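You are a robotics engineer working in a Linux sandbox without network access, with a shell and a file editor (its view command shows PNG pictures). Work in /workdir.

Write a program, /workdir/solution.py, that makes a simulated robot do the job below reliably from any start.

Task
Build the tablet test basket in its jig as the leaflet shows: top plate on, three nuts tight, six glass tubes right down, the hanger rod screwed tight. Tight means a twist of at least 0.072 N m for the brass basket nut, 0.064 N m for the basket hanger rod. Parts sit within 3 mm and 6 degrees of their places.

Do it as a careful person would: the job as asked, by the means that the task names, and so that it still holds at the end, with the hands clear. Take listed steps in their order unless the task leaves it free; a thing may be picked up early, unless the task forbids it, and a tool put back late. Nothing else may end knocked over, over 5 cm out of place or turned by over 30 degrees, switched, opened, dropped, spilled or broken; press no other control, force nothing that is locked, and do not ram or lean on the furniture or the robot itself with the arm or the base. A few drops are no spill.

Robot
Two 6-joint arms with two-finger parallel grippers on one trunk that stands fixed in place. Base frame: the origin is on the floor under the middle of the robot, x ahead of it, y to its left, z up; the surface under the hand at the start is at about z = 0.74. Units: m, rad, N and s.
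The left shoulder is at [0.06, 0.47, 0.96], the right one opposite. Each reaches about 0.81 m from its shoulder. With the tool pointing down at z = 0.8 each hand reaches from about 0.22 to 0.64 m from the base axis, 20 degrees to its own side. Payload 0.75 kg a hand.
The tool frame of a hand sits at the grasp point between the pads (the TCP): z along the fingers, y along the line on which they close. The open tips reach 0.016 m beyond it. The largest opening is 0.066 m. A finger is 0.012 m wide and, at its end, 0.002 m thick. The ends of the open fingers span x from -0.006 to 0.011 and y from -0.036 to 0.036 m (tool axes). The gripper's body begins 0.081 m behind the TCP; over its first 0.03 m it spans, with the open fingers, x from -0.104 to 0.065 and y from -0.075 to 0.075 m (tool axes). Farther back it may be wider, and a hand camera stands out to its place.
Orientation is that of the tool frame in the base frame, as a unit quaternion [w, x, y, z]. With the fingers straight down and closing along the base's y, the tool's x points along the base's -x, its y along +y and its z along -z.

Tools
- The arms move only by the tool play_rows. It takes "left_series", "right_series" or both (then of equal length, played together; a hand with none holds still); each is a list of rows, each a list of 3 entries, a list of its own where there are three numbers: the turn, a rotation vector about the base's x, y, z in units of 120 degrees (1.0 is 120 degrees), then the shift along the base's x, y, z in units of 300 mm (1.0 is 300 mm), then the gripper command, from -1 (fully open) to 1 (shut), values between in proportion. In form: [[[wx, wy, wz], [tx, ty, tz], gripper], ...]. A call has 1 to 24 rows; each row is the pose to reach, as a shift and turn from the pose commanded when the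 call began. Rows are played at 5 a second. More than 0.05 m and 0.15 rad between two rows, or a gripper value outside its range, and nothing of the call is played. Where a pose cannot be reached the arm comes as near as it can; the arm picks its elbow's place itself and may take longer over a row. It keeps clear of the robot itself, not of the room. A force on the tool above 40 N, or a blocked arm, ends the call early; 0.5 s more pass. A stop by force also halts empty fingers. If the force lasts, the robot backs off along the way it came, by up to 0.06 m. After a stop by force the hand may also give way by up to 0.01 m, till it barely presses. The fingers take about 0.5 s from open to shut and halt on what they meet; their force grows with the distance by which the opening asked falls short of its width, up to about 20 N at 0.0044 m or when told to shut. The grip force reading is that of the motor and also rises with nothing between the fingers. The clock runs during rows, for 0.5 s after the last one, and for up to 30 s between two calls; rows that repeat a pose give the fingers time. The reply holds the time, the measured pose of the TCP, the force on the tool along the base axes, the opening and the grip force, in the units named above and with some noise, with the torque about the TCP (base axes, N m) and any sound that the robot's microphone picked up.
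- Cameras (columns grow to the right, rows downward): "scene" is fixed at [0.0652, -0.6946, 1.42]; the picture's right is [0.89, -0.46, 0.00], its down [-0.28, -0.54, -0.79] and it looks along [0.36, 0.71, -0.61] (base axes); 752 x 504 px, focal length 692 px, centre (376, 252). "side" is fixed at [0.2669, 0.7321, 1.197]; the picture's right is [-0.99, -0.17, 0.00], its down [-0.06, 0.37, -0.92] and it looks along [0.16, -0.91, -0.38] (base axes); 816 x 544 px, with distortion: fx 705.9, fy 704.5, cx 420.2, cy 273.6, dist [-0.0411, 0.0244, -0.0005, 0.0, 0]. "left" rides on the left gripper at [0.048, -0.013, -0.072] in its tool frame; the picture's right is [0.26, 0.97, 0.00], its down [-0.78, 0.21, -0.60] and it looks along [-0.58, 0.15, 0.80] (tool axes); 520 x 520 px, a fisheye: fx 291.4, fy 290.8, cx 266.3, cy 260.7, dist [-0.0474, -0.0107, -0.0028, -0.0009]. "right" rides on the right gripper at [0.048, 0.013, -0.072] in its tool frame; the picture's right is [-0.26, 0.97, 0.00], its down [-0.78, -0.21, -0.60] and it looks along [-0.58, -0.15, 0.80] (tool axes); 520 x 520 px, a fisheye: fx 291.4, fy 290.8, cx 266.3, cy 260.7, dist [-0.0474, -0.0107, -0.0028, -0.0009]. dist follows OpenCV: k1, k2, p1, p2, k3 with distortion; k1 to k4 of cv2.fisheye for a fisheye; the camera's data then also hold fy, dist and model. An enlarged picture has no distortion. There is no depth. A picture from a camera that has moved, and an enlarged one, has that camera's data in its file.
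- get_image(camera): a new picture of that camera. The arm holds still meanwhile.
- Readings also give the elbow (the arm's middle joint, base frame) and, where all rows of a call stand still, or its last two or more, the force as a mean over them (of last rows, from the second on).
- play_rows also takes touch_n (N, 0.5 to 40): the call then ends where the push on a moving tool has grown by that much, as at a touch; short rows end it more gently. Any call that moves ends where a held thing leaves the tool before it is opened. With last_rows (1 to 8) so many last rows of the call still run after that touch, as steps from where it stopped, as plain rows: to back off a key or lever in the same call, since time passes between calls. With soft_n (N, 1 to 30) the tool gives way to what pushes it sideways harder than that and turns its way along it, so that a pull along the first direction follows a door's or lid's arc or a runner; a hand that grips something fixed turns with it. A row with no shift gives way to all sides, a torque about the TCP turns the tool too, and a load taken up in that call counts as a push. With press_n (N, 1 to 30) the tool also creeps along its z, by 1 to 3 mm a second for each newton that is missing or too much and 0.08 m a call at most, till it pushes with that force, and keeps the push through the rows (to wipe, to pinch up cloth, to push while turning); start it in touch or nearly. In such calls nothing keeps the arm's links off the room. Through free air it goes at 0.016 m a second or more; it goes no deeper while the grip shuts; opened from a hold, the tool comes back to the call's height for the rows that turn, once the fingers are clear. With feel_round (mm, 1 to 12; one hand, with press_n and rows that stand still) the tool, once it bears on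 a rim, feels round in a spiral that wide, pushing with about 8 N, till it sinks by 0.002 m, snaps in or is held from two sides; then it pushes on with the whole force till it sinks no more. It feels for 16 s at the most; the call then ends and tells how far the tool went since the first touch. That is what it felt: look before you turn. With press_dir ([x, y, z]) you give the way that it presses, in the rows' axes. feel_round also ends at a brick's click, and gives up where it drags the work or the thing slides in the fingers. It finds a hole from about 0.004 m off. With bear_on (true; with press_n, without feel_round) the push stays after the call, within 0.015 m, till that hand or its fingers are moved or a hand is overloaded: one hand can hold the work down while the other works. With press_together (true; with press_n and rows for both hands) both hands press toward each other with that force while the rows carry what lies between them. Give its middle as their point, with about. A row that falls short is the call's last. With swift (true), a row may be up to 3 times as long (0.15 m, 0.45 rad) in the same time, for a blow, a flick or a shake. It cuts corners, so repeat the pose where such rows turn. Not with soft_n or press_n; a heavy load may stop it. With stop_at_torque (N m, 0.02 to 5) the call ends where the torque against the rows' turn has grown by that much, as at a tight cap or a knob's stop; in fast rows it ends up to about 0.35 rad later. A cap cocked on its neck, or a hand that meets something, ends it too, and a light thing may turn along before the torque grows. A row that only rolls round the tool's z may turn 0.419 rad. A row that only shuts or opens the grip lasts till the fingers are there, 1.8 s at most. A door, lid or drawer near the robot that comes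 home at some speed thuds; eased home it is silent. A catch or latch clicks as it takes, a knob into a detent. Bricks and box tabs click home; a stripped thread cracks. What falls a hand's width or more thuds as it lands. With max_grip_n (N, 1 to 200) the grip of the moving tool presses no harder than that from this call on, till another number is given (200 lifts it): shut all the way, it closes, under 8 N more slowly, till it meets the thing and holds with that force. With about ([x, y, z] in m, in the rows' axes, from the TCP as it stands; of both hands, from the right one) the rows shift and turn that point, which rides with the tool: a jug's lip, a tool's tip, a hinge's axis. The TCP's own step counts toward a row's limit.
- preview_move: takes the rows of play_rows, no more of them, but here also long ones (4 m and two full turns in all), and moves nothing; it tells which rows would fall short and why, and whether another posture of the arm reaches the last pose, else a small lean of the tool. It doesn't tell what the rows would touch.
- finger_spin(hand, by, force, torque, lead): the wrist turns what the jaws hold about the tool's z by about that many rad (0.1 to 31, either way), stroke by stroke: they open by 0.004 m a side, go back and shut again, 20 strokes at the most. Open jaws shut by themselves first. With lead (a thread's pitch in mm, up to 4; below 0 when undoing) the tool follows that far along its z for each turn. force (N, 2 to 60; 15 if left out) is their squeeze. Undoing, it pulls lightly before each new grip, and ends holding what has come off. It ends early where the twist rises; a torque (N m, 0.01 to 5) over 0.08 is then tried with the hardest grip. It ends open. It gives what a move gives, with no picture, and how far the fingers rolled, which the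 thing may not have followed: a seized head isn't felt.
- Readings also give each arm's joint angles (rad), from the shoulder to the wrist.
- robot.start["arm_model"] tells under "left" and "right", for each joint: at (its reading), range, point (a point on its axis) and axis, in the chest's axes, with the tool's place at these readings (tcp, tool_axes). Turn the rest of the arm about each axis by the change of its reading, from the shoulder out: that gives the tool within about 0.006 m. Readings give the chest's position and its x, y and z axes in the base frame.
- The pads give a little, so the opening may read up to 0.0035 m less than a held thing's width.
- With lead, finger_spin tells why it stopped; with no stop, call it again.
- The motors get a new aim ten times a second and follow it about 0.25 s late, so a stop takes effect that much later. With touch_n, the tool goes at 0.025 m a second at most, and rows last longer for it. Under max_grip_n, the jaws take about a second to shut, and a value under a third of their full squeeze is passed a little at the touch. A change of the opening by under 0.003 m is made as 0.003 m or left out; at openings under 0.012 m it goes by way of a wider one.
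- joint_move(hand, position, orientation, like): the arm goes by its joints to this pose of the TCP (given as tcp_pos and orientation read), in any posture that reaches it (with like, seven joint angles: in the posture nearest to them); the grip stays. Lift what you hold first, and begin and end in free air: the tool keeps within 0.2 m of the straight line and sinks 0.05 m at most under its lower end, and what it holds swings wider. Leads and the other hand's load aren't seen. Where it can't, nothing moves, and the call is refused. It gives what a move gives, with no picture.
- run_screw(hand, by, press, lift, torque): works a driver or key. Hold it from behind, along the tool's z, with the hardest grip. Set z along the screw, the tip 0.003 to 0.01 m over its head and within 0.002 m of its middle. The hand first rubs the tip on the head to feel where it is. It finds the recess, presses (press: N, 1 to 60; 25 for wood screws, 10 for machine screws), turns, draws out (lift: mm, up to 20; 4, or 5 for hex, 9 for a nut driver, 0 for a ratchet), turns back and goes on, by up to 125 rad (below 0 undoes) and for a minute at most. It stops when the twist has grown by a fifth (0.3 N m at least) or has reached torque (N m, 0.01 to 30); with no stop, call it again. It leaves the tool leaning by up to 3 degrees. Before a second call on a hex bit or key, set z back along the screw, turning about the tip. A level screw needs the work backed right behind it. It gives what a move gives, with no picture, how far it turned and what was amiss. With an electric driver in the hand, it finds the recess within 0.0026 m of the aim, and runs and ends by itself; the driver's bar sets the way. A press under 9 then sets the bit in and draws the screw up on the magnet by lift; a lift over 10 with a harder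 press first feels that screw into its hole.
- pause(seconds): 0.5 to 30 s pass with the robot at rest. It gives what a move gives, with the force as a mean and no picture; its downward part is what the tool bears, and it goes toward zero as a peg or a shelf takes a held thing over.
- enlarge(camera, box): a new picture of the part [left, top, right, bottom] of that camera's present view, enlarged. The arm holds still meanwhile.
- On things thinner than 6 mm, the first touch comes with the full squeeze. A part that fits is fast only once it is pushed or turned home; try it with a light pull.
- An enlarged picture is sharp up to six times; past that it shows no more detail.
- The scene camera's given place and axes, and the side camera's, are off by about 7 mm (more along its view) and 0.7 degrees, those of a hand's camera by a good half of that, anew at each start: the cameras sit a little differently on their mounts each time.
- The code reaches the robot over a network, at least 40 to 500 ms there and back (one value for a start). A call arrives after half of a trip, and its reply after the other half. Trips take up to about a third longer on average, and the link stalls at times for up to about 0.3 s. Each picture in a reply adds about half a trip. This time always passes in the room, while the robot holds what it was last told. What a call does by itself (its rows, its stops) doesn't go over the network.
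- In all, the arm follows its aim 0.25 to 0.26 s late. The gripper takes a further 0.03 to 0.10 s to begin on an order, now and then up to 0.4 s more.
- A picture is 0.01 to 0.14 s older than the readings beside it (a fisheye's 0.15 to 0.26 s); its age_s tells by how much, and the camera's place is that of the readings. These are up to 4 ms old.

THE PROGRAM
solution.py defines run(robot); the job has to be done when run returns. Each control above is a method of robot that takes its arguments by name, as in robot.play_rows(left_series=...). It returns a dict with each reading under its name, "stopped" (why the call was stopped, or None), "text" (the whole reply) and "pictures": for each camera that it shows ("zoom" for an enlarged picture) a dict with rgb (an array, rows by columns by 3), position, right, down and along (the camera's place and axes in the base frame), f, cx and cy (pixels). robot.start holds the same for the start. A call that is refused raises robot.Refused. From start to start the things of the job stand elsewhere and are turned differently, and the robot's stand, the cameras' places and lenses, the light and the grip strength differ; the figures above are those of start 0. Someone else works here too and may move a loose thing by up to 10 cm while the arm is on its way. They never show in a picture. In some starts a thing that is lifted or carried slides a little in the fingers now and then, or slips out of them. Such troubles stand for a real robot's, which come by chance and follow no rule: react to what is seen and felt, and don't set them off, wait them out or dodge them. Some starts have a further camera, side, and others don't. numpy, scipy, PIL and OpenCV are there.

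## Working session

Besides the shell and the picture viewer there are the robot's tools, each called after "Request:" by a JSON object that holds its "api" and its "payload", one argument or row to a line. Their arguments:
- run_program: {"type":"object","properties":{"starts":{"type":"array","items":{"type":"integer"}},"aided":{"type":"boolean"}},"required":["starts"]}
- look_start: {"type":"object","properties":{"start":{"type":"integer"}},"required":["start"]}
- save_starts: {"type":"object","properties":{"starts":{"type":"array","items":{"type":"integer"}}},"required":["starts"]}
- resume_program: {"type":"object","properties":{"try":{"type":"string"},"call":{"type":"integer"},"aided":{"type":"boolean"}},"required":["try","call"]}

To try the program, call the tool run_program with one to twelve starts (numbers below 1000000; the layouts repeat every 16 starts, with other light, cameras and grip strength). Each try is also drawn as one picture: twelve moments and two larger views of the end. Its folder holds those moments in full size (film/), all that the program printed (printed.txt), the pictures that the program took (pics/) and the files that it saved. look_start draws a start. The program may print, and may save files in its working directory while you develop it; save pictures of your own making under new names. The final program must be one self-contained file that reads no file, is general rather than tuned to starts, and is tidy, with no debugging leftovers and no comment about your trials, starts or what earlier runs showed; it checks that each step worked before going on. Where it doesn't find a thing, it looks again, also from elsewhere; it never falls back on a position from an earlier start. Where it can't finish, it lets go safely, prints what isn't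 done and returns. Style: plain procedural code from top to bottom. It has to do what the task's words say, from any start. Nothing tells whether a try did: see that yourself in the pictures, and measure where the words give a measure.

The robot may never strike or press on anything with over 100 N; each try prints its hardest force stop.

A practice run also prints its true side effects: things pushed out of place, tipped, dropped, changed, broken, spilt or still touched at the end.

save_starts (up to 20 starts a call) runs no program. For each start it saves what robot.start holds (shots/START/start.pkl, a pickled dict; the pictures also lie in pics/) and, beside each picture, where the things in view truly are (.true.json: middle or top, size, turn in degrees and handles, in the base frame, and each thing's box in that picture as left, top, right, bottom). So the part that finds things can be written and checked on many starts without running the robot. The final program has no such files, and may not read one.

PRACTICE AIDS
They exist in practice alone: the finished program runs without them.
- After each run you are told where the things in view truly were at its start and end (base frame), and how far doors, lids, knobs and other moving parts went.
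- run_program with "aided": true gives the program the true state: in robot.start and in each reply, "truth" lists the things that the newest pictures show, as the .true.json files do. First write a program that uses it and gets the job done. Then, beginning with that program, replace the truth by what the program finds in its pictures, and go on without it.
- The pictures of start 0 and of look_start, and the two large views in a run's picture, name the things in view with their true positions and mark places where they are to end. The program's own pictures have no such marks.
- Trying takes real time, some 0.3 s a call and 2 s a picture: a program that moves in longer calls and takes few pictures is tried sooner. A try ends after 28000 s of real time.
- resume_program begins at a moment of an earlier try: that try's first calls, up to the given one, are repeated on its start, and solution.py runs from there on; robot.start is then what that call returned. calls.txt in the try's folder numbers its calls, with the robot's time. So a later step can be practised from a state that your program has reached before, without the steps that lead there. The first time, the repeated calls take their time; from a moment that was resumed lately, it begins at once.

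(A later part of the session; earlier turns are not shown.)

View /workdir/dev/scenes0.png

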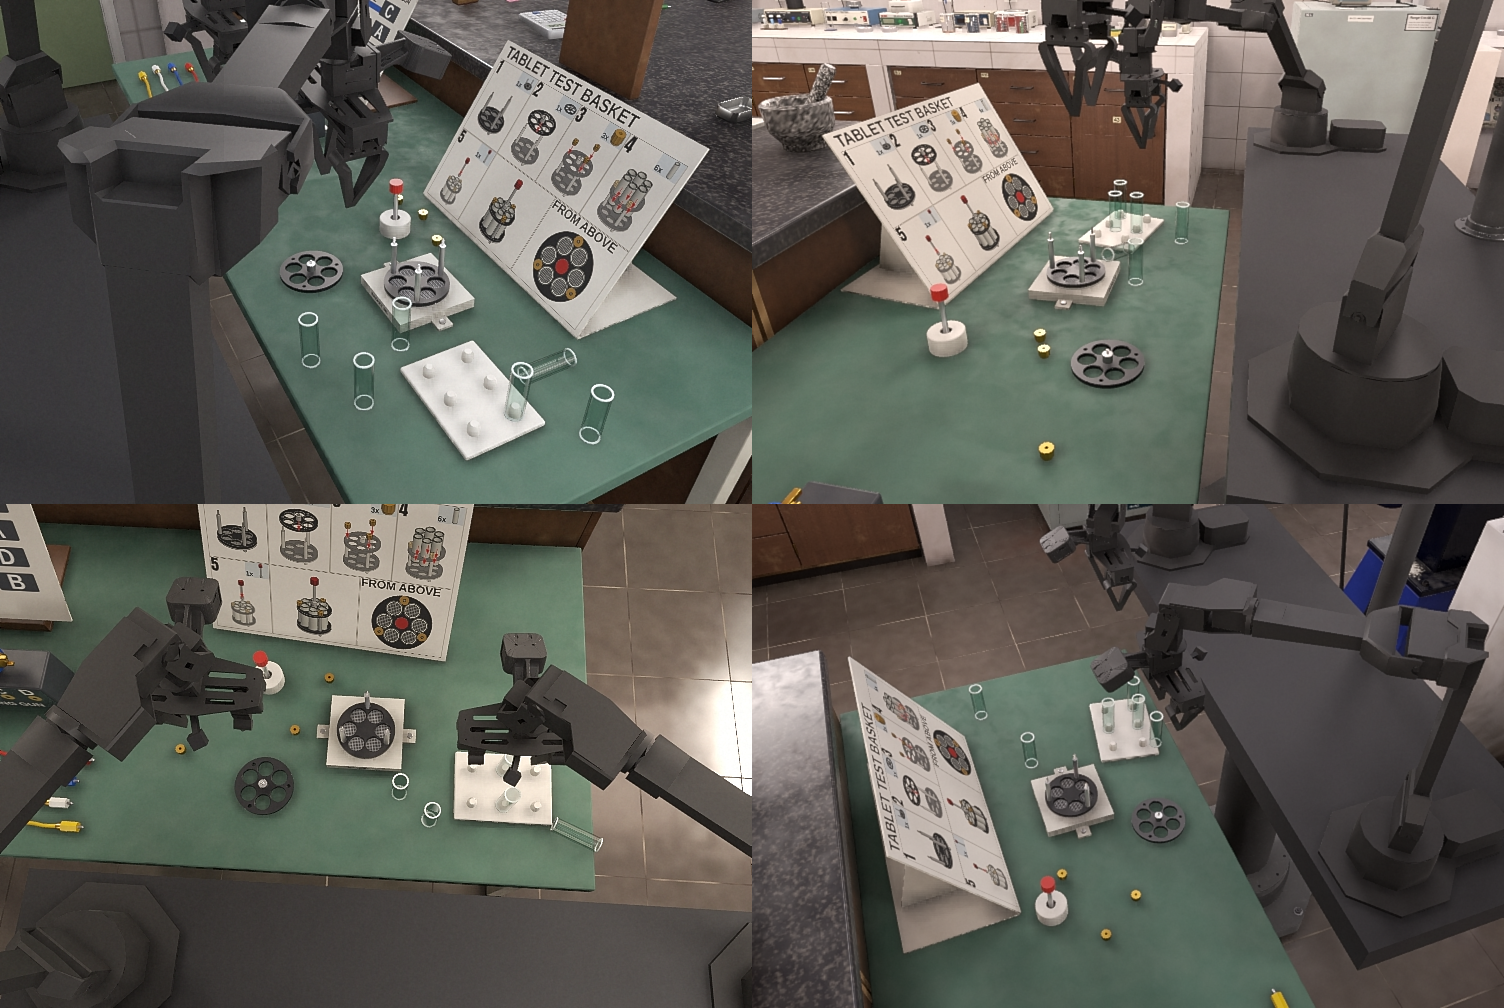

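View /workdir/dev/scenes1.png

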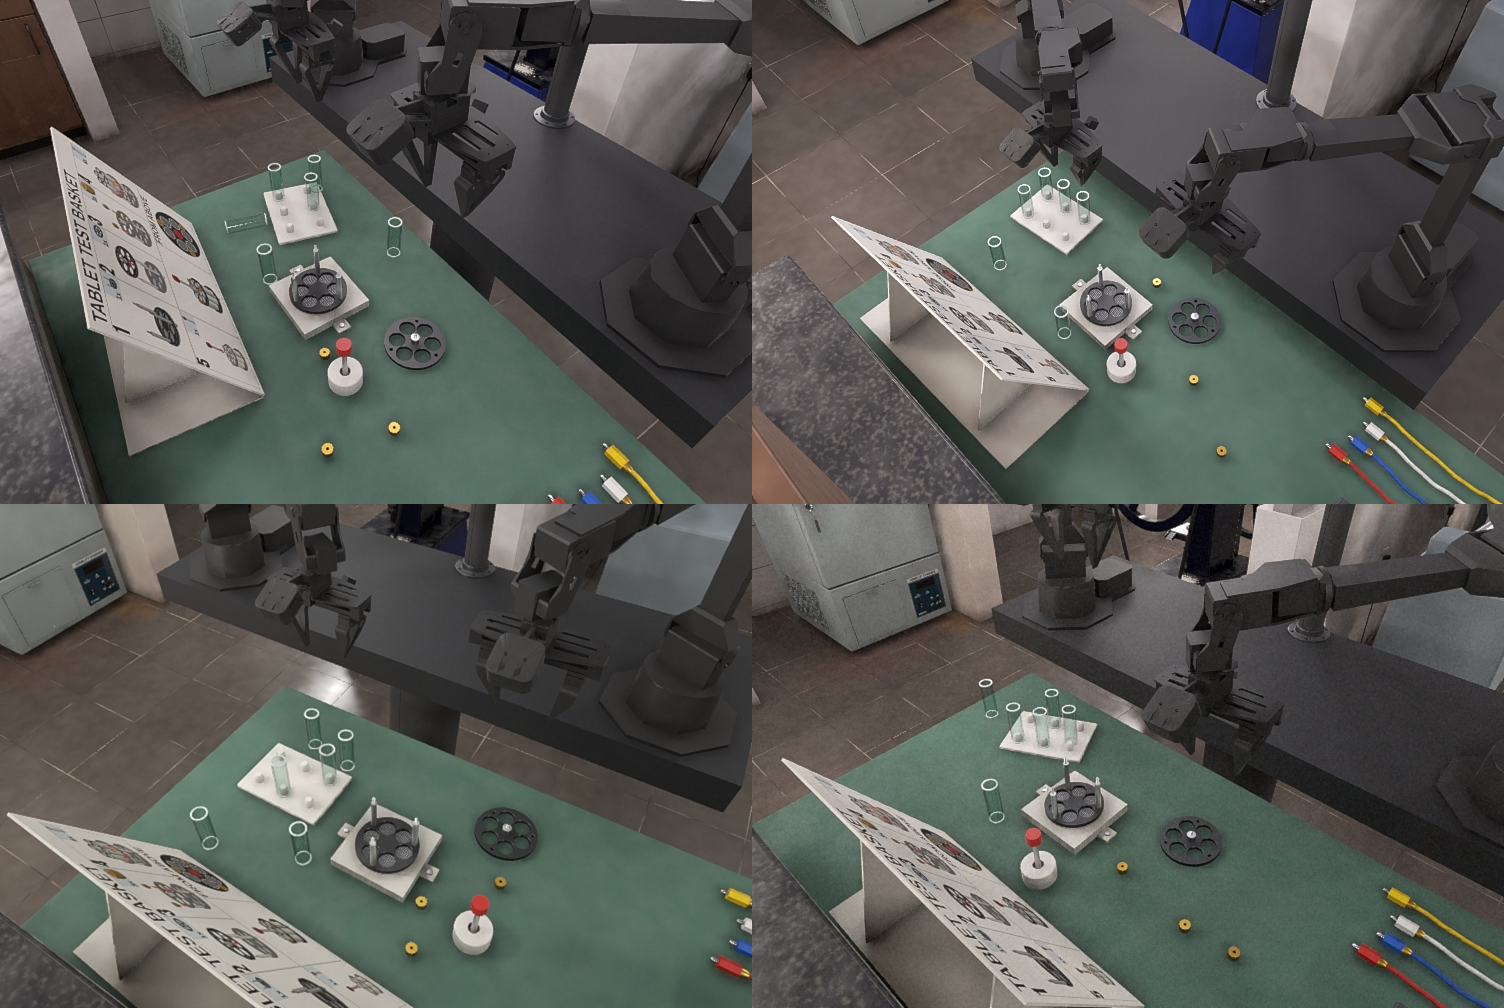

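View /workdir/dev/scenes2.png

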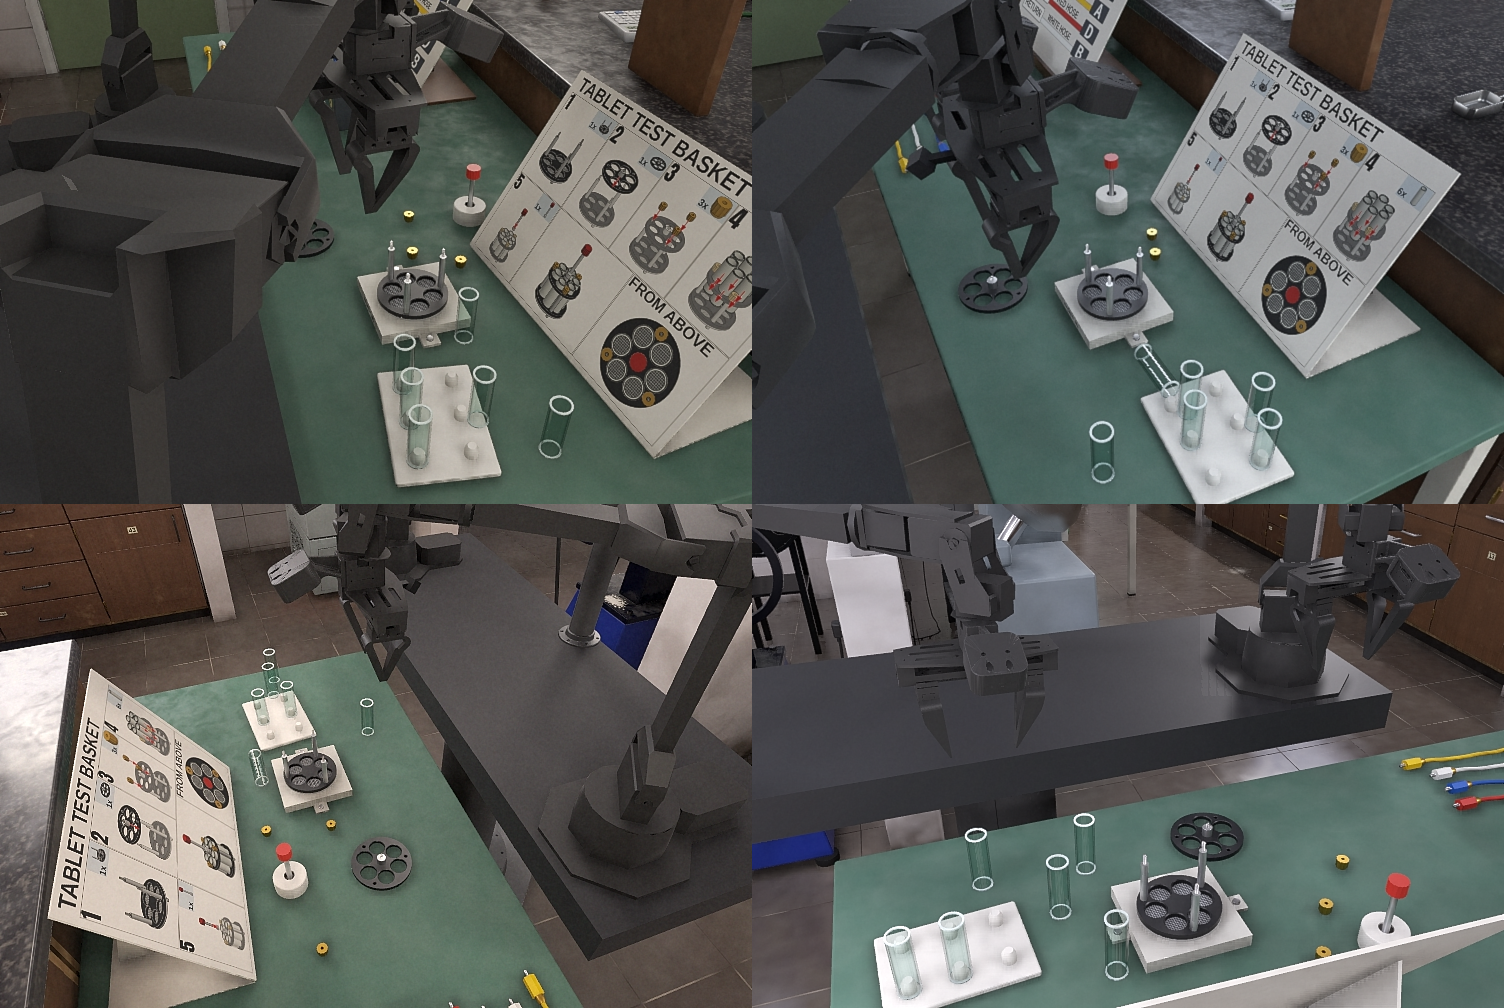

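View /workdir/dev/scenes3.png

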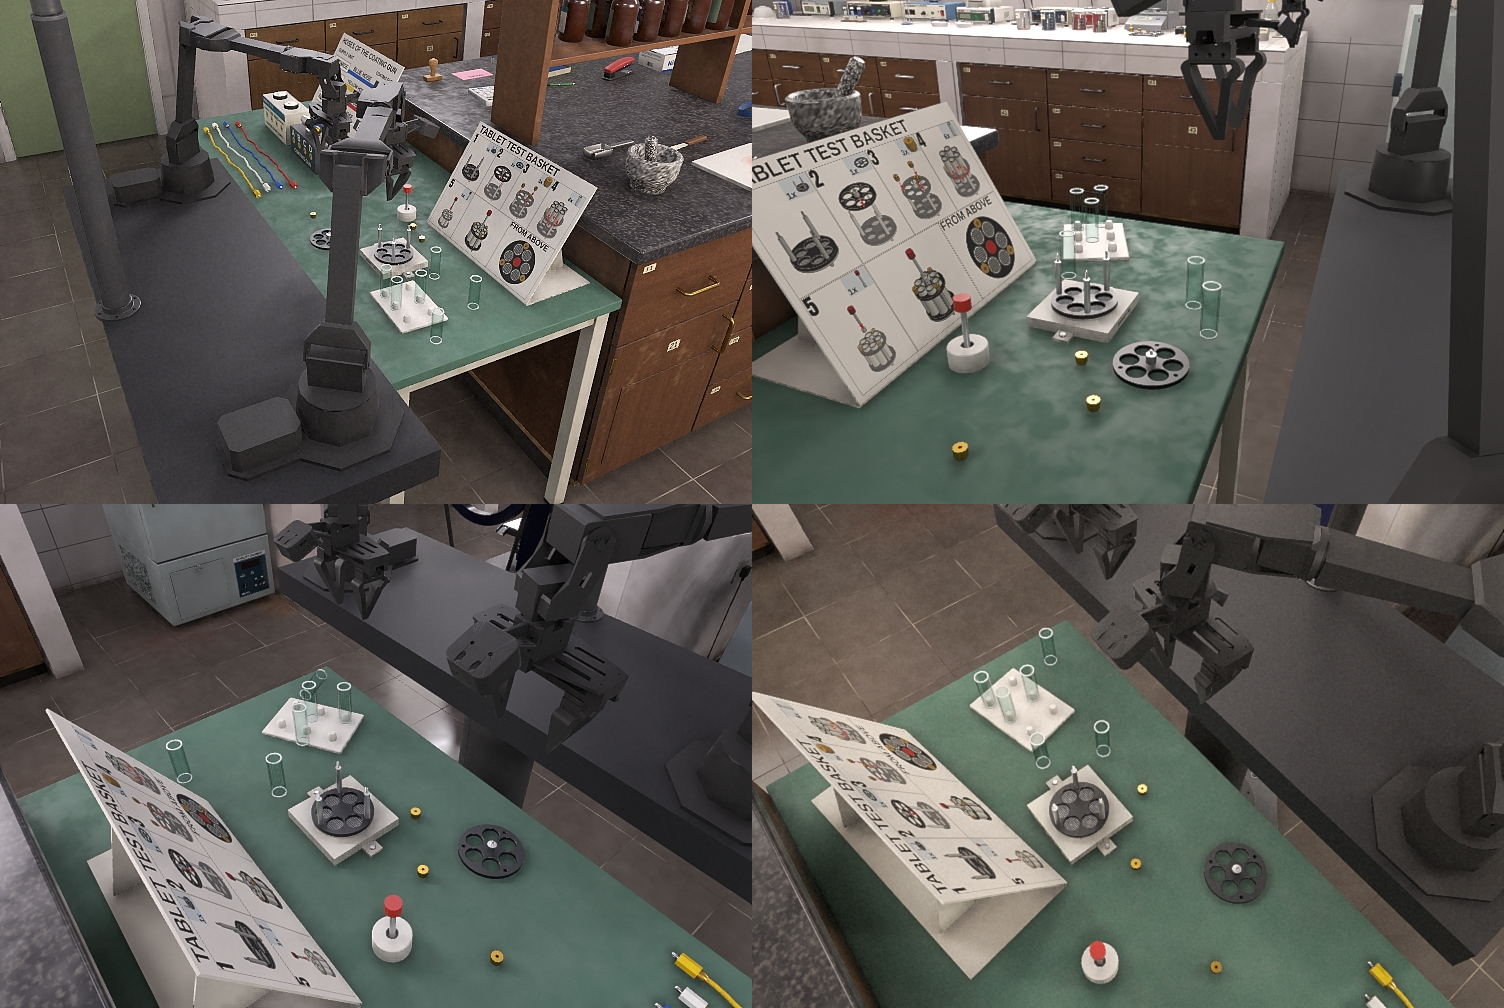

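```bash
cd /workdir; cat > solution.py <<'E'
import numpy as np, pickle
def run(robot):
    print(robot.start.keys())
    print(robot.start.get('truth'))
    for cam,box in [('scene',[420,30,720,340]),('scene',[350,225,480,335]),('scene',[270,240,355,300]),('scene',[370,170,450,250]),
                    ('side',[270,290,410,420]),('side',[365,400,475,475]),('side',[165,355,295,495]),('side',[290,220,530,380]),('side',[0,130,290,470]),
                    ('right',[375,70,465,165]),('right',[300,160,410,270])]:
        r=robot.enlarge(camera=cam,box=box)
        z=r['pictures']['zoom']
        print(cam,box,{k:(v.shape if k=='rgb' else v) for k,v in z.items()}, r['time'])
    print(r['text'])
E
```

```text
(no output)
```

Request:
{"api": "run_program", "payload": {
  "starts": [0],
  "aided": true
}}

```text
start 0: the program crashed; ended at 0 s after 1 calls; force stops 0; side effects: none; picture: runs/002_start0/film.png
truly, at the start (base frame, m): basket top plate middle [0.372, 0.099, 0.752], turned -99.0 degrees; glass basket tube middle [0.297, -0.075, 0.779], turned -32.0 degrees; glass basket tube middle [0.328, -0.172, 0.779], turned 83.0 degrees; glass basket tube middle [0.548, -0.341, 0.779], turned 119.0 degrees; glass basket tube middle [0.419, -0.103, 0.779], turned -3.0 degrees; glass basket tube middle [0.565, -0.235, 0.752], turned -91.0 degrees; glass basket tube middle [0.482, -0.277, 0.787], turned -90.0 degrees; brass basket nut middle [0.605, 0.151, 0.746], turned 25.0 degrees; brass basket nut middle [0.59, 0.212, 0.746], turned 140.0 degrees; brass basket nut middle [0.586, 0.076, 0.746], turned 34.0 degrees; basket hanger rod middle [0.544, 0.142, 0.79], turned 98.0 degrees; tube draining board middle [0.452, -0.225, 0.751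], turned -90.0 degrees; basket frame middle [0.492, -0.02, 0.788], turned -90.0 degrees; hanger stand middle [0.544, 0.142, 0.753], turned -82.0 degrees
truly, at the end (base frame, m): basket top plate middle [0.372, 0.099, 0.752], turned -99.0 degrees; glass basket tube middle [0.297, -0.075, 0.779], turned -32.0 degrees; glass basket tube middle [0.328, -0.172, 0.779], turned 83.0 degrees; glass basket tube middle [0.548, -0.341, 0.779], turned 119.0 degrees; glass basket tube middle [0.419, -0.103, 0.779], turned -3.0 degrees; glass basket tube middle [0.565, -0.235, 0.752], turned -91.0 degrees; glass basket tube middle [0.482, -0.277, 0.787], turned -90.0 degrees; brass basket nut middle [0.605, 0.151, 0.746], turned 25.0 degrees; brass basket nut middle [0.59, 0.212, 0.746], turned 140.0 degrees; brass basket nut middle [0.586, 0.076, 0.746], turned 34.0 degrees; basket hanger rod middle [0.544, 0.142, 0.79], turned 98.0 degrees; tube draining board middle [0.452, -0.225, 0.751], turned -90.0 degrees; basket frame middle [0.492, -0.02, 0.788], turned -90.0 degrees; hanger stand middle [0.544, 0.142, 0.753], turned -82.0 degrees
9, 0.752], 'size': [0.098, 0.097, 0.024], 'yaw': -99.0, 'tilt': 0, 'foot_top_z': [0.74, 0.764]}, {'name': 'glass basket tube', 'centre': [0.297, -0.075, 0.779], 'size': [0.024, 0.024, 0.078], 'yaw': -32.0, 'tilt': 0, 'foot_top_z': [0.74, 0.817]}, {'name': 'glass basket tube', 'centre': [0.328, -0.172, 0.779], 'size': [0.024, 0.024, 0.078], 'yaw': 83.0, 'tilt': 0, 'foot_top_z': [0.74, 0.817]}, {'name': 'glass basket tube', 'centre': [0.548, -0.341, 0.779], 'size': [0.024, 0.024, 0.078], 'yaw': 119.0, 'tilt': 0, 'foot_top_z': [0.74, 0.817]}, {'name': 'glass basket tube', 'centre': [0.419, -0.103, 0.779], 'size': [0.024, 0.024, 0.078], 'yaw':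 -3.0, 'tilt': 0, 'foot_top_z': [0.74, 0.817]}, {'name': 'glass basket tube', 'centre': [0.565, -0.235, 0.752], 'size': [0.024, 0.024, 0.078], 'yaw': -91.0, 'tilt': 90, 'foot_top_z': [0.736, 0.769]}, {'name': 'glass basket tube', 'centre': [0.482, -0.277, 0.787], 'size': [0.024, 0.024, 0.078], 'yaw': -90.0, 'tilt': 0, 'foot_top_z': [0.748, 0.825]}, {'name': 'brass basket nut', 'centre': [0.605, 0.151, 0.746], 'size': [0.015, 0.015, 0.013], 'yaw': 25.0, 'tilt': 0, 'foot_top_z': [0.74, 0.753]}, {'name': 'brass basket nut', 'centre': [0.59, 0.212, 0.746], 'size': [0.015, 0.015, 0.013], 'yaw': 140.0, 'tilt': 0, 'foot_top_z': [0.74, 0.753]}, {'name': 'brass basket nut', 'centre': [0.586, 0.076, 0.746], 'size': [0.015, 0.015, 0.013], 'yaw': 34.0, 'tilt': 0, 'foot_top_z': [0.74, 0.753]}, {'name': 'basket hanger rod', 'centre': [0.544, 0.142, 0.79], 'size': [0.022, 0.022, 0.09], 'yaw': 98.0, 'tilt': 0, 'foot_top_z': [0.745, 0.835]}, {'name': 'tube draining board', 'centre': [0.452, -0.225, 0.751], 'size': [0.16, 0.116, 0.023], 'yaw': -90.0, 'tilt': 0, 'foot_top_z': [0.74, 0.763]}, {'name': 'basket frame', 'centre': [0.492, -0.02, 0.788], 'size': [0.098, 0.098, 0.084], 'yaw': -90.0, 'tilt': 0, 'foot_top_z': [0.746, 0.831]}, {'name': 'hanger stand', 'centre': [0.544, 0.142, 0.753], 'size': [0.052, 0.052, 0.026], 'yaw': -82.0, 'tilt': 0, 'foot_top_z': [0.74, 0.766]}]
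Traceback (most recent call last):
  File "solution.py", line 10, in run
    print(cam,box,{k:(v.shape if k=='rgb' else v) for k,v in z.items()}, r['time'])
                                                                         ~^^^^^^^^
KeyError: 'time'
```

```bash
cd /workdir; sed -i "s/, r\['time'\])/, list(r))/" solution.py; ls -R runs
```

```text
runs:
002_start0

runs/002_start0:
calls.txt
film
film.png
pics
printed.txt
solution.py

runs/002_start0/film:
00_0s.png
01_0s.png
02_0s.png
03_0s.png
04_0s.png
05_0s.png
06_0s.png
07_0s.png
08_0s.png
09_0s.png
10_0s.png
11_0s.png

runs/002_start0/pics:
000_left.json
000_left.png
000_right.json
000_right.png
000_scene.json
000_scene.png
000_side.json
000_side.png
001_zoom.json
001_zoom.png
```

Request:
{"api": "run_program", "payload": {
  "starts": [0]
}}

```text
start 0: the program ran to its end; ended at 1 s after 11 calls; force stops 0; side effects: none; picture: runs/003_start0/film.png
truly, at the start (base frame, m): basket top plate middle [0.372, 0.099, 0.752], turned -99.0 degrees; glass basket tube middle [0.297, -0.075, 0.779], turned -32.0 degrees; glass basket tube middle [0.328, -0.172, 0.779], turned 83.0 degrees; glass basket tube middle [0.548, -0.341, 0.779], turned 119.0 degrees; glass basket tube middle [0.419, -0.103, 0.779], turned -3.0 degrees; glass basket tube middle [0.565, -0.235, 0.752], turned -91.0 degrees; glass basket tube middle [0.482, -0.277, 0.787], turned -90.0 degrees; brass basket nut middle [0.605, 0.151, 0.746], turned 25.0 degrees; brass basket nut middle [0.59, 0.212, 0.746], turned 140.0 degrees; brass basket nut middle [0.586, 0.076, 0.746], turned 34.0 degrees; basket hanger rod middle [0.544, 0.142, 0.79], turned 98.0 degrees; tube draining board middle [0.452,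 -0.225, 0.751], turned -90.0 degrees; basket frame middle [0.492, -0.02, 0.788], turned -90.0 degrees; hanger stand middle [0.544, 0.142, 0.753], turned -82.0 degrees
truly, at the end (base frame, m): basket top plate middle [0.372, 0.099, 0.752], turned -99.0 degrees; glass basket tube middle [0.297, -0.075, 0.779], turned -32.0 degrees; glass basket tube middle [0.328, -0.172, 0.779], turned 83.0 degrees; glass basket tube middle [0.548, -0.341, 0.779], turned 119.0 degrees; glass basket tube middle [0.419, -0.103, 0.779], turned -3.0 degrees; glass basket tube middle [0.565, -0.235, 0.752], turned -91.0 degrees; glass basket tube middle [0.482, -0.277, 0.787], turned -90.0 degrees; brass basket nut middle [0.605, 0.151, 0.746], turned 25.0 degrees; brass basket nut middle [0.59, 0.212, 0.746], turned 140.0 degrees; brass basket nut middle [0.586, 0.076, 0.746], turned 34.0 degrees; basket hanger rod middle [0.544, 0.142, 0.79], turned 98.0 degrees; tube draining board middle [0.452, -0.225, 0.751], turned -90.0 degrees; basket frame middle [0.492, -0.02, 0.788], turned -90.0 degrees; hanger stand middle [0.544, 0.142, 0.753], turned -82.0 degrees
8,  0.    ]), 'down': array([-0.0642,  0.3748, -0.9249]), 'along': array([ 0.1561, -0.9116, -0.3802]), 'f': 2923.3, 'cx': 741.2, 'cy': -68.2, 'age_s': 0.037, 'rgb': (542, 816, 3)} ['stopped', 'text', '4.14 times; it has an f, cx and cy of its own', 'pictures']
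side [365, 400, 475, 475] {'position': array([0.2669, 0.7321, 1.197 ]), 'right': array([-0.9857, -0.1688,  0.    ]), 'down': array([-0.0642,  0.3748, -0.9249]), 'along': array([ 0.1561, -0.9116, -0.3802]), 'f': 5050.1, 'cx': 409.4, 'cy': -907.4, 'age_s': 0.027, 'rgb': (542, 816, 3)} ['stopped', 'text', '7.15 times; it has an f, cx and cy of its own', 'pictures']
side [165, 355, 295, 495] {'position': array([0.2669, 0.7321, 1.197 ]), 'right': array([-0.9857, -0.1688,  0.    ]), 'down': array([-0.0642,  0.3748, -0.9249]), 'along': array([ 0.1561, -0.9116, -0.3802]), 'f': 2690.4, 'cx': 1137.6, 'cy': -311.4, 'age_s': 0.051, 'rgb': (542, 816, 3)} ['stopped', 'text', '3.81 times; it has an f, cx and cy of its own', 'pictures']
side [290, 220, 530, 380] {'position': array([0.2669, 0.7321, 1.197 ]), 'right': array([-0.9857, -0.1688,  0.    ]), 'down': array([-0.0642,  0.3748, -0.9249]), 'along': array([ 0.1561, -0.9116, -0.3802]), 'f': 2381.3, 'cx': 442.4, 'cy': 181.3, 'age_s': 0.054, 'rgb': (542, 816, 3)} ['stopped', 'text', '3.37 times; it has an f, cx and cy of its own', 'pictures']
side [0, 130, 290, 470] {'position': array([0.2669, 0.7321, 1.197 ]), 'right': array([-0.9857, -0.1688,  0.    ]), 'down': array([-0.0642,  0.3748, -0.9249]), 'along': array([ 0.1561, -0.9116, -0.3802]), 'f': 1107.9, 'cx': 674.0, 'cy': 228.3, 'age_s': 0.044, 'rgb': (542, 816, 3)} ['stopped', 'text', '1.57 times; it has an f, cx and cy of its own', 'pictures']
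right [375, 70, 465, 165] {'position': array([ 0.2786, -0.1224,  1.1225]), 'right': array([ 0.2561,  0.9665, -0.012 ]), 'down': array([ 0.7809, -0.1995,  0.5919]), 'along': array([ 0.5697, -0.161 , -0.806 ]), 'f': 703.4, 'cx': -289.4, 'cy': 776.1, 'age_s': 0.231, 'rgb': (520, 520, 3)} ['stopped', 'text', '2.41 times; it has an f, cx and cy of its own', 'pictures']
right [300, 160, 410, 270] {'position': array([ 0.2786, -0.1224,  1.1225]), 'right': array([ 0.2561,  0.9665, -0.012 ]), 'down': array([ 0.7809, -0.1995,  0.5919]), 'along': array([ 0.5697, -0.161 , -0.806 ]), 'f': 1127.1, 'cx': -131.1, 'cy': 468.4, 'age_s': 0.235, 'rgb': (520, 520, 3)} ['stopped', 'text', '3.87 times; it has an f, cx and cy of its own', 'pictures']
3.87 times; it has an f, cx and cy of its own
```

```bash
cd /workdir; ls runs/003_start0/pics; cat runs/003_start0/calls.txt
```

```text
000_left.json
000_left.png
000_right.json
000_right.png
000_scene.json
000_scene.png
000_side.json
000_side.png
001_zoom.json
001_zoom.png
002_zoom.json
002_zoom.png
003_zoom.json
003_zoom.png
004_zoom.json
004_zoom.png
005_zoom.json
005_zoom.png
006_zoom.json
006_zoom.png
007_zoom.json
007_zoom.png
008_zoom.json
008_zoom.png
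009_zoom.json
009_zoom.png
010_zoom.json
010_zoom.png
011_zoom.json
011_zoom.png
1 0.1 s enlarge
2 0.1 s enlarge
3 0.2 s enlarge
4 0.3 s enlarge
5 0.4 s enlarge
6 0.5 s enlarge
7 0.6 s enlarge
8 0.6 s enlarge
9 0.7 s enlarge
10 0.8 s enlarge
11 0.9 s enlarge
```

View /workdir/runs/003_start0/pics/001_zoom.png

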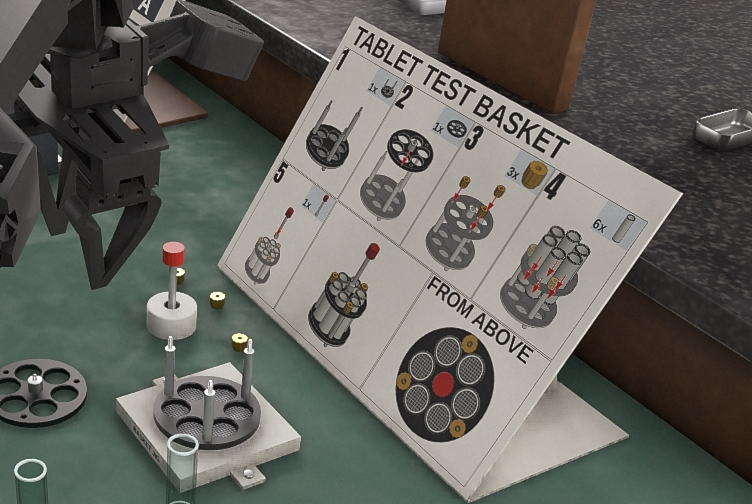

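View /workdir/runs/003_start0/pics/002_zoom.png

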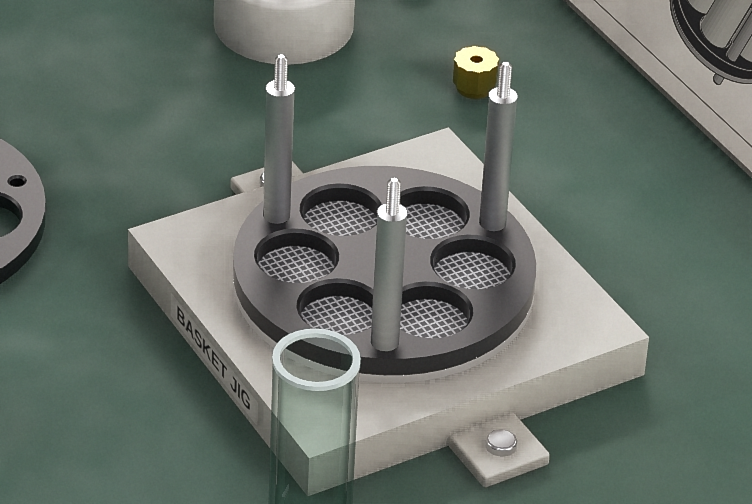

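View /workdir/runs/003_start0/pics/005_zoom.png

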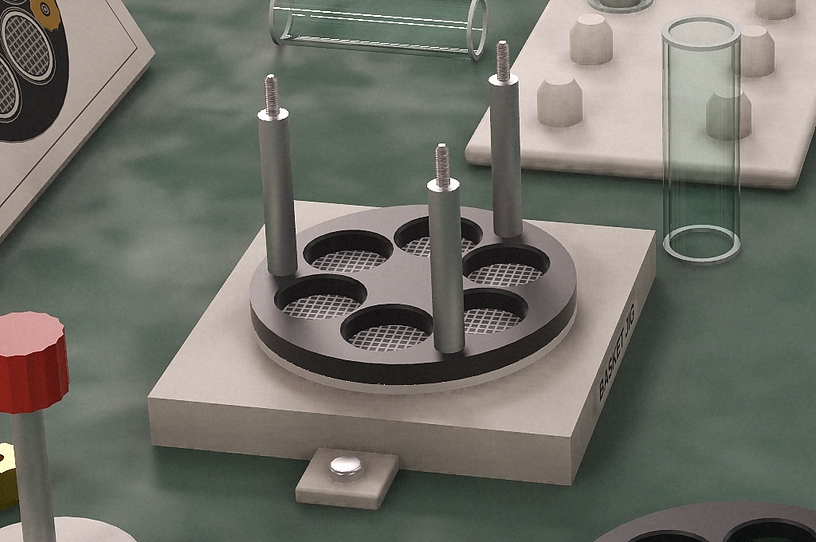

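View /workdir/runs/003_start0/pics/006_zoom.png

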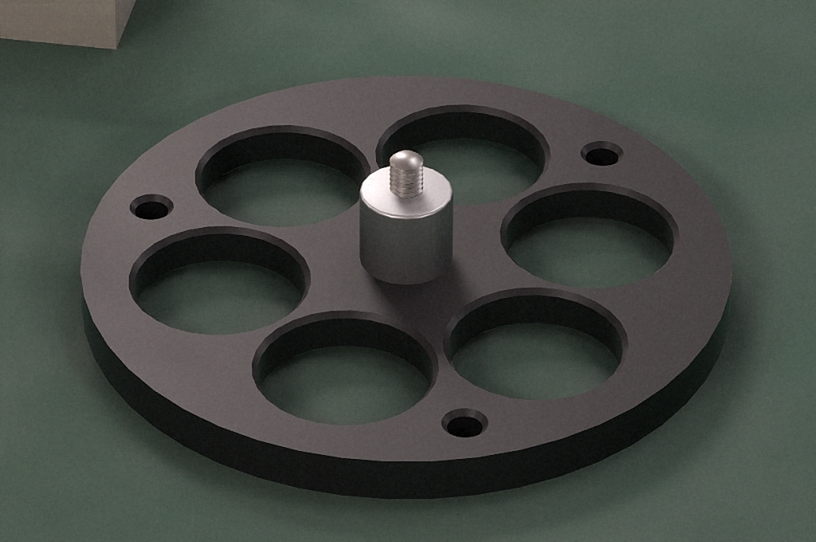

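View /workdir/runs/003_start0/pics/007_zoom.png

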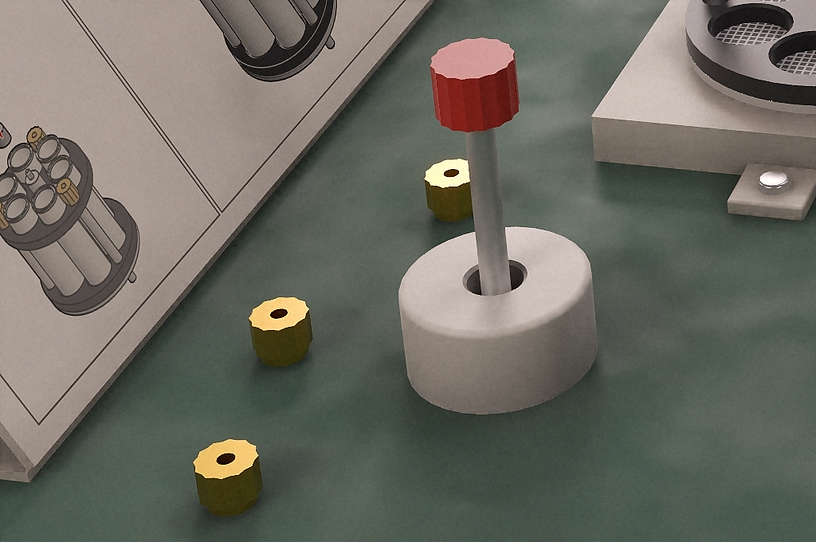

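View /workdir/runs/003_start0/film.png

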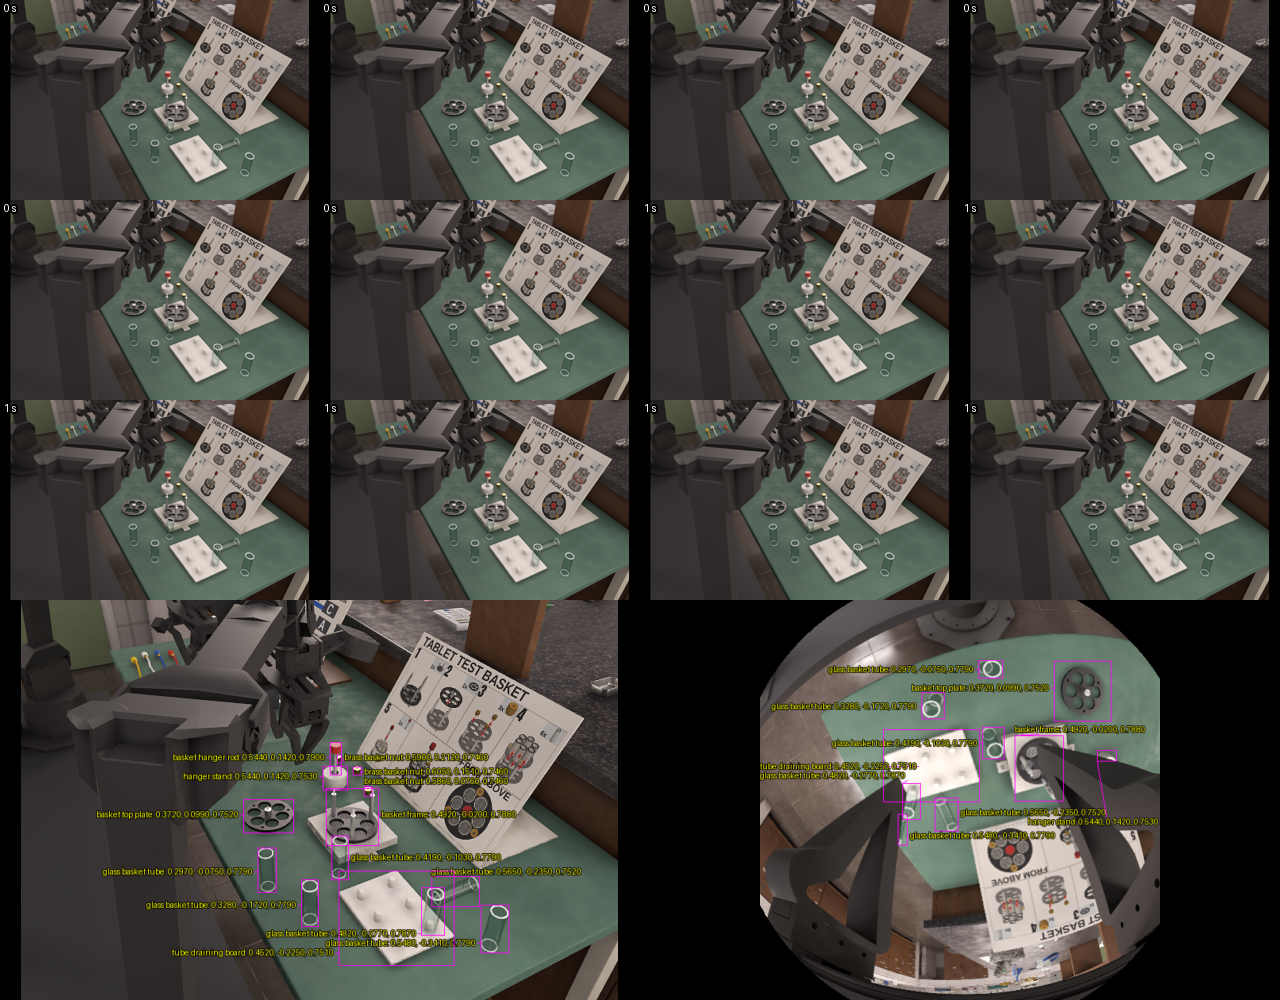

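```bash
cd /workdir; cat > dev/x0.py <<'E'
import numpy as np, pickle, time
from scipy.spatial.transform import Rotation as Rot
LOG=[]
S={}
def qR(q): return Rot.from_quat([q[1],q[2],q[3],q[0]]).as_matrix()
def down(yaw=0.0): return Rot.from_rotvec([0,0,yaw]).as_matrix()@np.diag([-1.,1,-1])
def call(robot,name,tag='',**kw):
    t=time.time()
    r=getattr(robot,name)(**kw)
    LOG.append((name,tag,kw,r,time.time()-t,{h:(S[h]['p'].copy(),S[h]['R'].copy()) for h in ('left','right')}))
    if 'left_tcp_pos' in r: S['r']=r
    if r['stopped']: print('STOP',name,tag,r['stopped'])
    return r
def init(robot):
    S['r']=robot.start
    for h in ('left','right'):
        S[h]={'p':np.array(robot.start[h+'_tcp_pos']),'R':qR(robot.start[h+'_orientation']),'g':-1.0}
def goto(robot,h,p=None,R=None,g=None,step=0.03,hold=1,tag='',**kw):
    a=S[h]
    p=a['p'] if p is None else np.array(p,float); R=a['R'] if R is None else R
    if g is not None: a['g']=g
    dp=p-a['p']; w=Rot.from_matrix(R@a['R'].T).as_rotvec()
    n=int(max(1,np.ceil(np.linalg.norm(dp)/step),np.ceil(np.linalg.norm(w)/0.13)))
    k=0
    while k<n:
        m=min(n-k,22)
        rows=[[(w*(i+1)/n/np.radians(120)).tolist(),(dp*(i+1)/n/0.3).tolist(),a['g']] for i in range(m)]
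        k+=m
        if k==n: rows+=[rows[-1]]*hold
        a['p']=a['p']+dp*m/n; a['R']=Rot.from_rotvec(w*m/n).as_matrix()@a['R']
        r=call(robot,'play_rows',tag,**{h+'_series':rows},**kw)
    return r
def show(h,r,tag=''):
    a=S[h]
    e=np.array(r[h+'_tcp_pos'])-a['p']; w=Rot.from_matrix(qR(r[h+'_orientation'])@a['R'].T).as_rotvec()
    print(tag,'t',r['time'],'cmd',a['p'].round(4),'err mm',(e*1e3).round(1),'deg',np.degrees(w).round(2),'F',r[h+'_wrist_force'],'w',r[h+'_width'],r[h+'_grasp_force'])
def dump(robot):
    pickle.dump((robot.start,LOG),open('log.pkl','wb'))
E
cat dev/x0.py > solution.py; cat >> solution.py <<'E'
def run(robot):
    init(robot)
    h='left'
    r=goto(robot,'right',[0.33,-0.35,1.05]); show('right',r)
    r=goto(robot,h,[0.47,-0.02,0.92],down()); show(h,r); print(r['text'], list(r['pictures']))
    r=call(robot,'get_image',camera=h); print(r['text'])
    call(robot,'enlarge',camera=h,box=[160,100,380,320])
    r=goto(robot,h,[0.47,-0.02,0.87]); show(h,r)
    call(robot,'get_image',camera=h)
    call(robot,'enlarge',camera=h,box=[140,100,400,360])
    r=goto(robot,h,g=1.0,hold=4); show(h,r)
    call(robot,'get_image',camera=h)
    call(robot,'enlarge',camera=h,box=[200,160,340,300])
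    call(robot,'enlarge',camera='side',box=[240,140,440,400])
    call(robot,'enlarge',camera='scene',box=[320,130,500,300])
    p0=S[h]['p'].copy()
    for ax in range(3):
        for d in [1,2,3,4,6,8,10,8,6,4,2,0,-2,-4,-6,-8,-10,0]:
            e=np.zeros(3); e[ax]=d*1e-3
            r=goto(robot,h,p0+e); show(h,r,f'{ax} {d}')
    for l in LOG: print(l[0],round(l[4],2),end='; ')
    dump(robot)
E
```

```text
(no output)
```

Request:
{"api": "run_program", "payload": {
  "starts": [0]
}}

```text
start 0: the program ran to its end; ended at 60 s after 66 calls; force stops 0; side effects: none; picture: runs/004_start0/film.png
truly, at the start (base frame, m): basket top plate middle [0.372, 0.099, 0.752], turned -99.0 degrees; glass basket tube middle [0.297, -0.075, 0.779], turned -32.0 degrees; glass basket tube middle [0.328, -0.172, 0.779], turned 83.0 degrees; glass basket tube middle [0.548, -0.341, 0.779], turned 119.0 degrees; glass basket tube middle [0.419, -0.103, 0.779], turned -3.0 degrees; glass basket tube middle [0.565, -0.235, 0.752], turned -91.0 degrees; glass basket tube middle [0.482, -0.277, 0.787], turned -90.0 degrees; brass basket nut middle [0.605, 0.151, 0.746], turned 25.0 degrees; brass basket nut middle [0.59, 0.212, 0.746], turned 140.0 degrees; brass basket nut middle [0.586, 0.076, 0.746], turned 34.0 degrees; basket hanger rod middle [0.544, 0.142, 0.79], turned 98.0 degrees; tube draining board middle [0.452, -0.225, 0.751], turned -90.0 degrees; basket frame middle [0.492, -0.02, 0.788], turned -90.0 degrees; hanger stand middle [0.544, 0.142, 0.753], turned -82.0 degrees
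truly, at the end (base frame, m): basket top plate middle [0.372, 0.099, 0.752], turned -99.0 degrees; glass basket tube middle [0.297, -0.075, 0.779], turned -32.0 degrees; glass basket tube middle [0.328, -0.172, 0.779], turned 83.0 degrees; glass basket tube middle [0.548, -0.341, 0.779], turned 119.0 degrees; glass basket tube middle [0.419, -0.103, 0.779], turned -3.0 degrees; glass basket tube middle [0.565, -0.235, 0.752], turned -91.0 degrees; glass basket tube middle [0.482, -0.277, 0.787], turned -90.0 degrees; brass basket nut middle [0.605, 0.151, 0.746], turned 25.0 degrees; brass basket nut middle [0.59, 0.212, 0.746], turned 140.0 degrees; brass basket nut middle [0.586, 0.076, 0.746], turned 34.0 degrees; basket hanger rod middle [0.544, 0.142, 0.79], turned 98.0 degrees; basket frame middle [0.492, -0.02, 0.788], turned -90.0 degrees; hanger stand middle [0.544, 0.142, 0.753], turned -82.0 degrees; tube draining board middle [0.452, -0.225, 0.751], turned -90.0 degrees; basket leaflet middle [0.739, 0.005, 0.873], turned -90.0 degrees
-0.11] F [-2.2, 2.7, -2.9] w 0.0 14.1
2 10 t 49.2 cmd [ 0.47 -0.02  0.88] err mm [-65.   42.1  25.4] deg [ 1.37  1.15 -0.11] F [-2.3, 3.2, -2.3] w 0.0 13.7
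2 8 t 50.2 cmd [ 0.47  -0.02   0.878] err mm [-64.9  42.   27.8] deg [ 1.37  1.15 -0.11] F [3.5, -6.7, 0.5] w 0.0 13.7
2 6 t 51.1 cmd [ 0.47  -0.02   0.876] err mm [-64.1  40.9  29.8] deg [ 1.15  0.92 -0.11] F [6.5, -9.4, 1.9] w 0.0 13.8
2 4 t 52.1 cmd [ 0.47  -0.02   0.874] err mm [-64.2  41.2  29.6] deg [ 1.15  1.03 -0.  ] F [5.6, -8.5, 1.4] w 0.0 13.8
2 2 t 53.0 cmd [ 0.47  -0.02   0.872] err mm [-64.5  41.3  27.8] deg [ 1.26  1.03 -0.  ] F [7.5, -9.2, 0.9] w 0.0 14.4
2 0 t 54.0 cmd [ 0.47 -0.02  0.87] err mm [-64.5  41.7  27.5] deg [ 1.26  1.15 -0.  ] F [6.9, -9.6, 0.1] w 0.0 13.8
2 -2 t 54.9 cmd [ 0.47  -0.02   0.868] err mm [-64.2  41.4  29.6] deg [ 1.26  1.03 -0.  ] F [5.0, -5.9, 1.1] w 0.0 13.7
2 -4 t 55.9 cmd [ 0.47  -0.02   0.866] err mm [-63.9  40.9  31. ] deg [ 1.15  0.92 -0.  ] F [5.7, -8.7, 2.0] w 0.0 13.3
2 -6 t 56.8 cmd [ 0.47  -0.02   0.864] err mm [-64.3  41.2  30. ] deg [ 1.26  0.92 -0.  ] F [6.6, -8.3, 1.0] w 0.0 13.9
2 -8 t 57.8 cmd [ 0.47  -0.02   0.862] err mm [-64.3  41.5  28.9] deg [ 1.26  0.92 -0.  ] F [6.3, -9.4, 0.3] w 0.0 13.5
2 -10 t 58.7 cmd [ 0.47 -0.02  0.86] err mm [-64.7  42.1  26.9] deg [ 1.37  1.15 -0.  ] F [6.3, -6.4, 0.0] w 0.0 13.4
2 0 t 59.7 cmd [ 0.47 -0.02  0.87] err mm [-65.3  42.6  22.5] deg [ 1.49  1.15 -0.  ] F [0.0, 0.1, -2.2] w 0.0 14.0
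play_rows 2.34; play_rows 1.89; get_image 2.1; enlarge 1.58; play_rows 1.39; get_image 2.22; enlarge 1.09; play_rows 1.82; get_image 1.61; enlarge 1.24; enlarge 2.24; enlarge 1.08; play_rows 1.08; play_rows 0.82; play_rows 0.99; play_rows 1.82; play_rows 1.0; play_rows 0.95; play_rows 0.89; play_rows 0.86; play_rows 0.95; play_rows 1.79; play_rows 1.15; play_rows 1.09; play_rows 1.02; play_rows 0.99; play_rows 0.98; play_rows 1.68; play_rows 0.97; play_rows 1.15; play_rows 1.0; play_rows 1.03; play_rows 0.96; play_rows 1.69; play_rows 1.1; play_rows 1.16; play_rows 1.14; play_rows 1.06; play_rows 0.97; play_rows 1.69; play_rows 1.02; play_rows 1.0; play_rows 0.97; play_rows 1.03; play_rows 1.17; play_rows 1.83; play_rows 1.14; play_rows 1.18; play_rows 1.09; play_rows 1.16; play_rows 1.2; play_rows 1.89; play_rows 1.11; play_rows 1.23; play_rows 0.85; play_rows 1.15; play_rows 1.11; play_rows 1.89; play_rows 1.19; play_rows 1.1; play_rows 1.19; play_rows 1.08; play_rows 1.05; play_rows 1.8; play_rows 1.01; play_rows 1.11;
```

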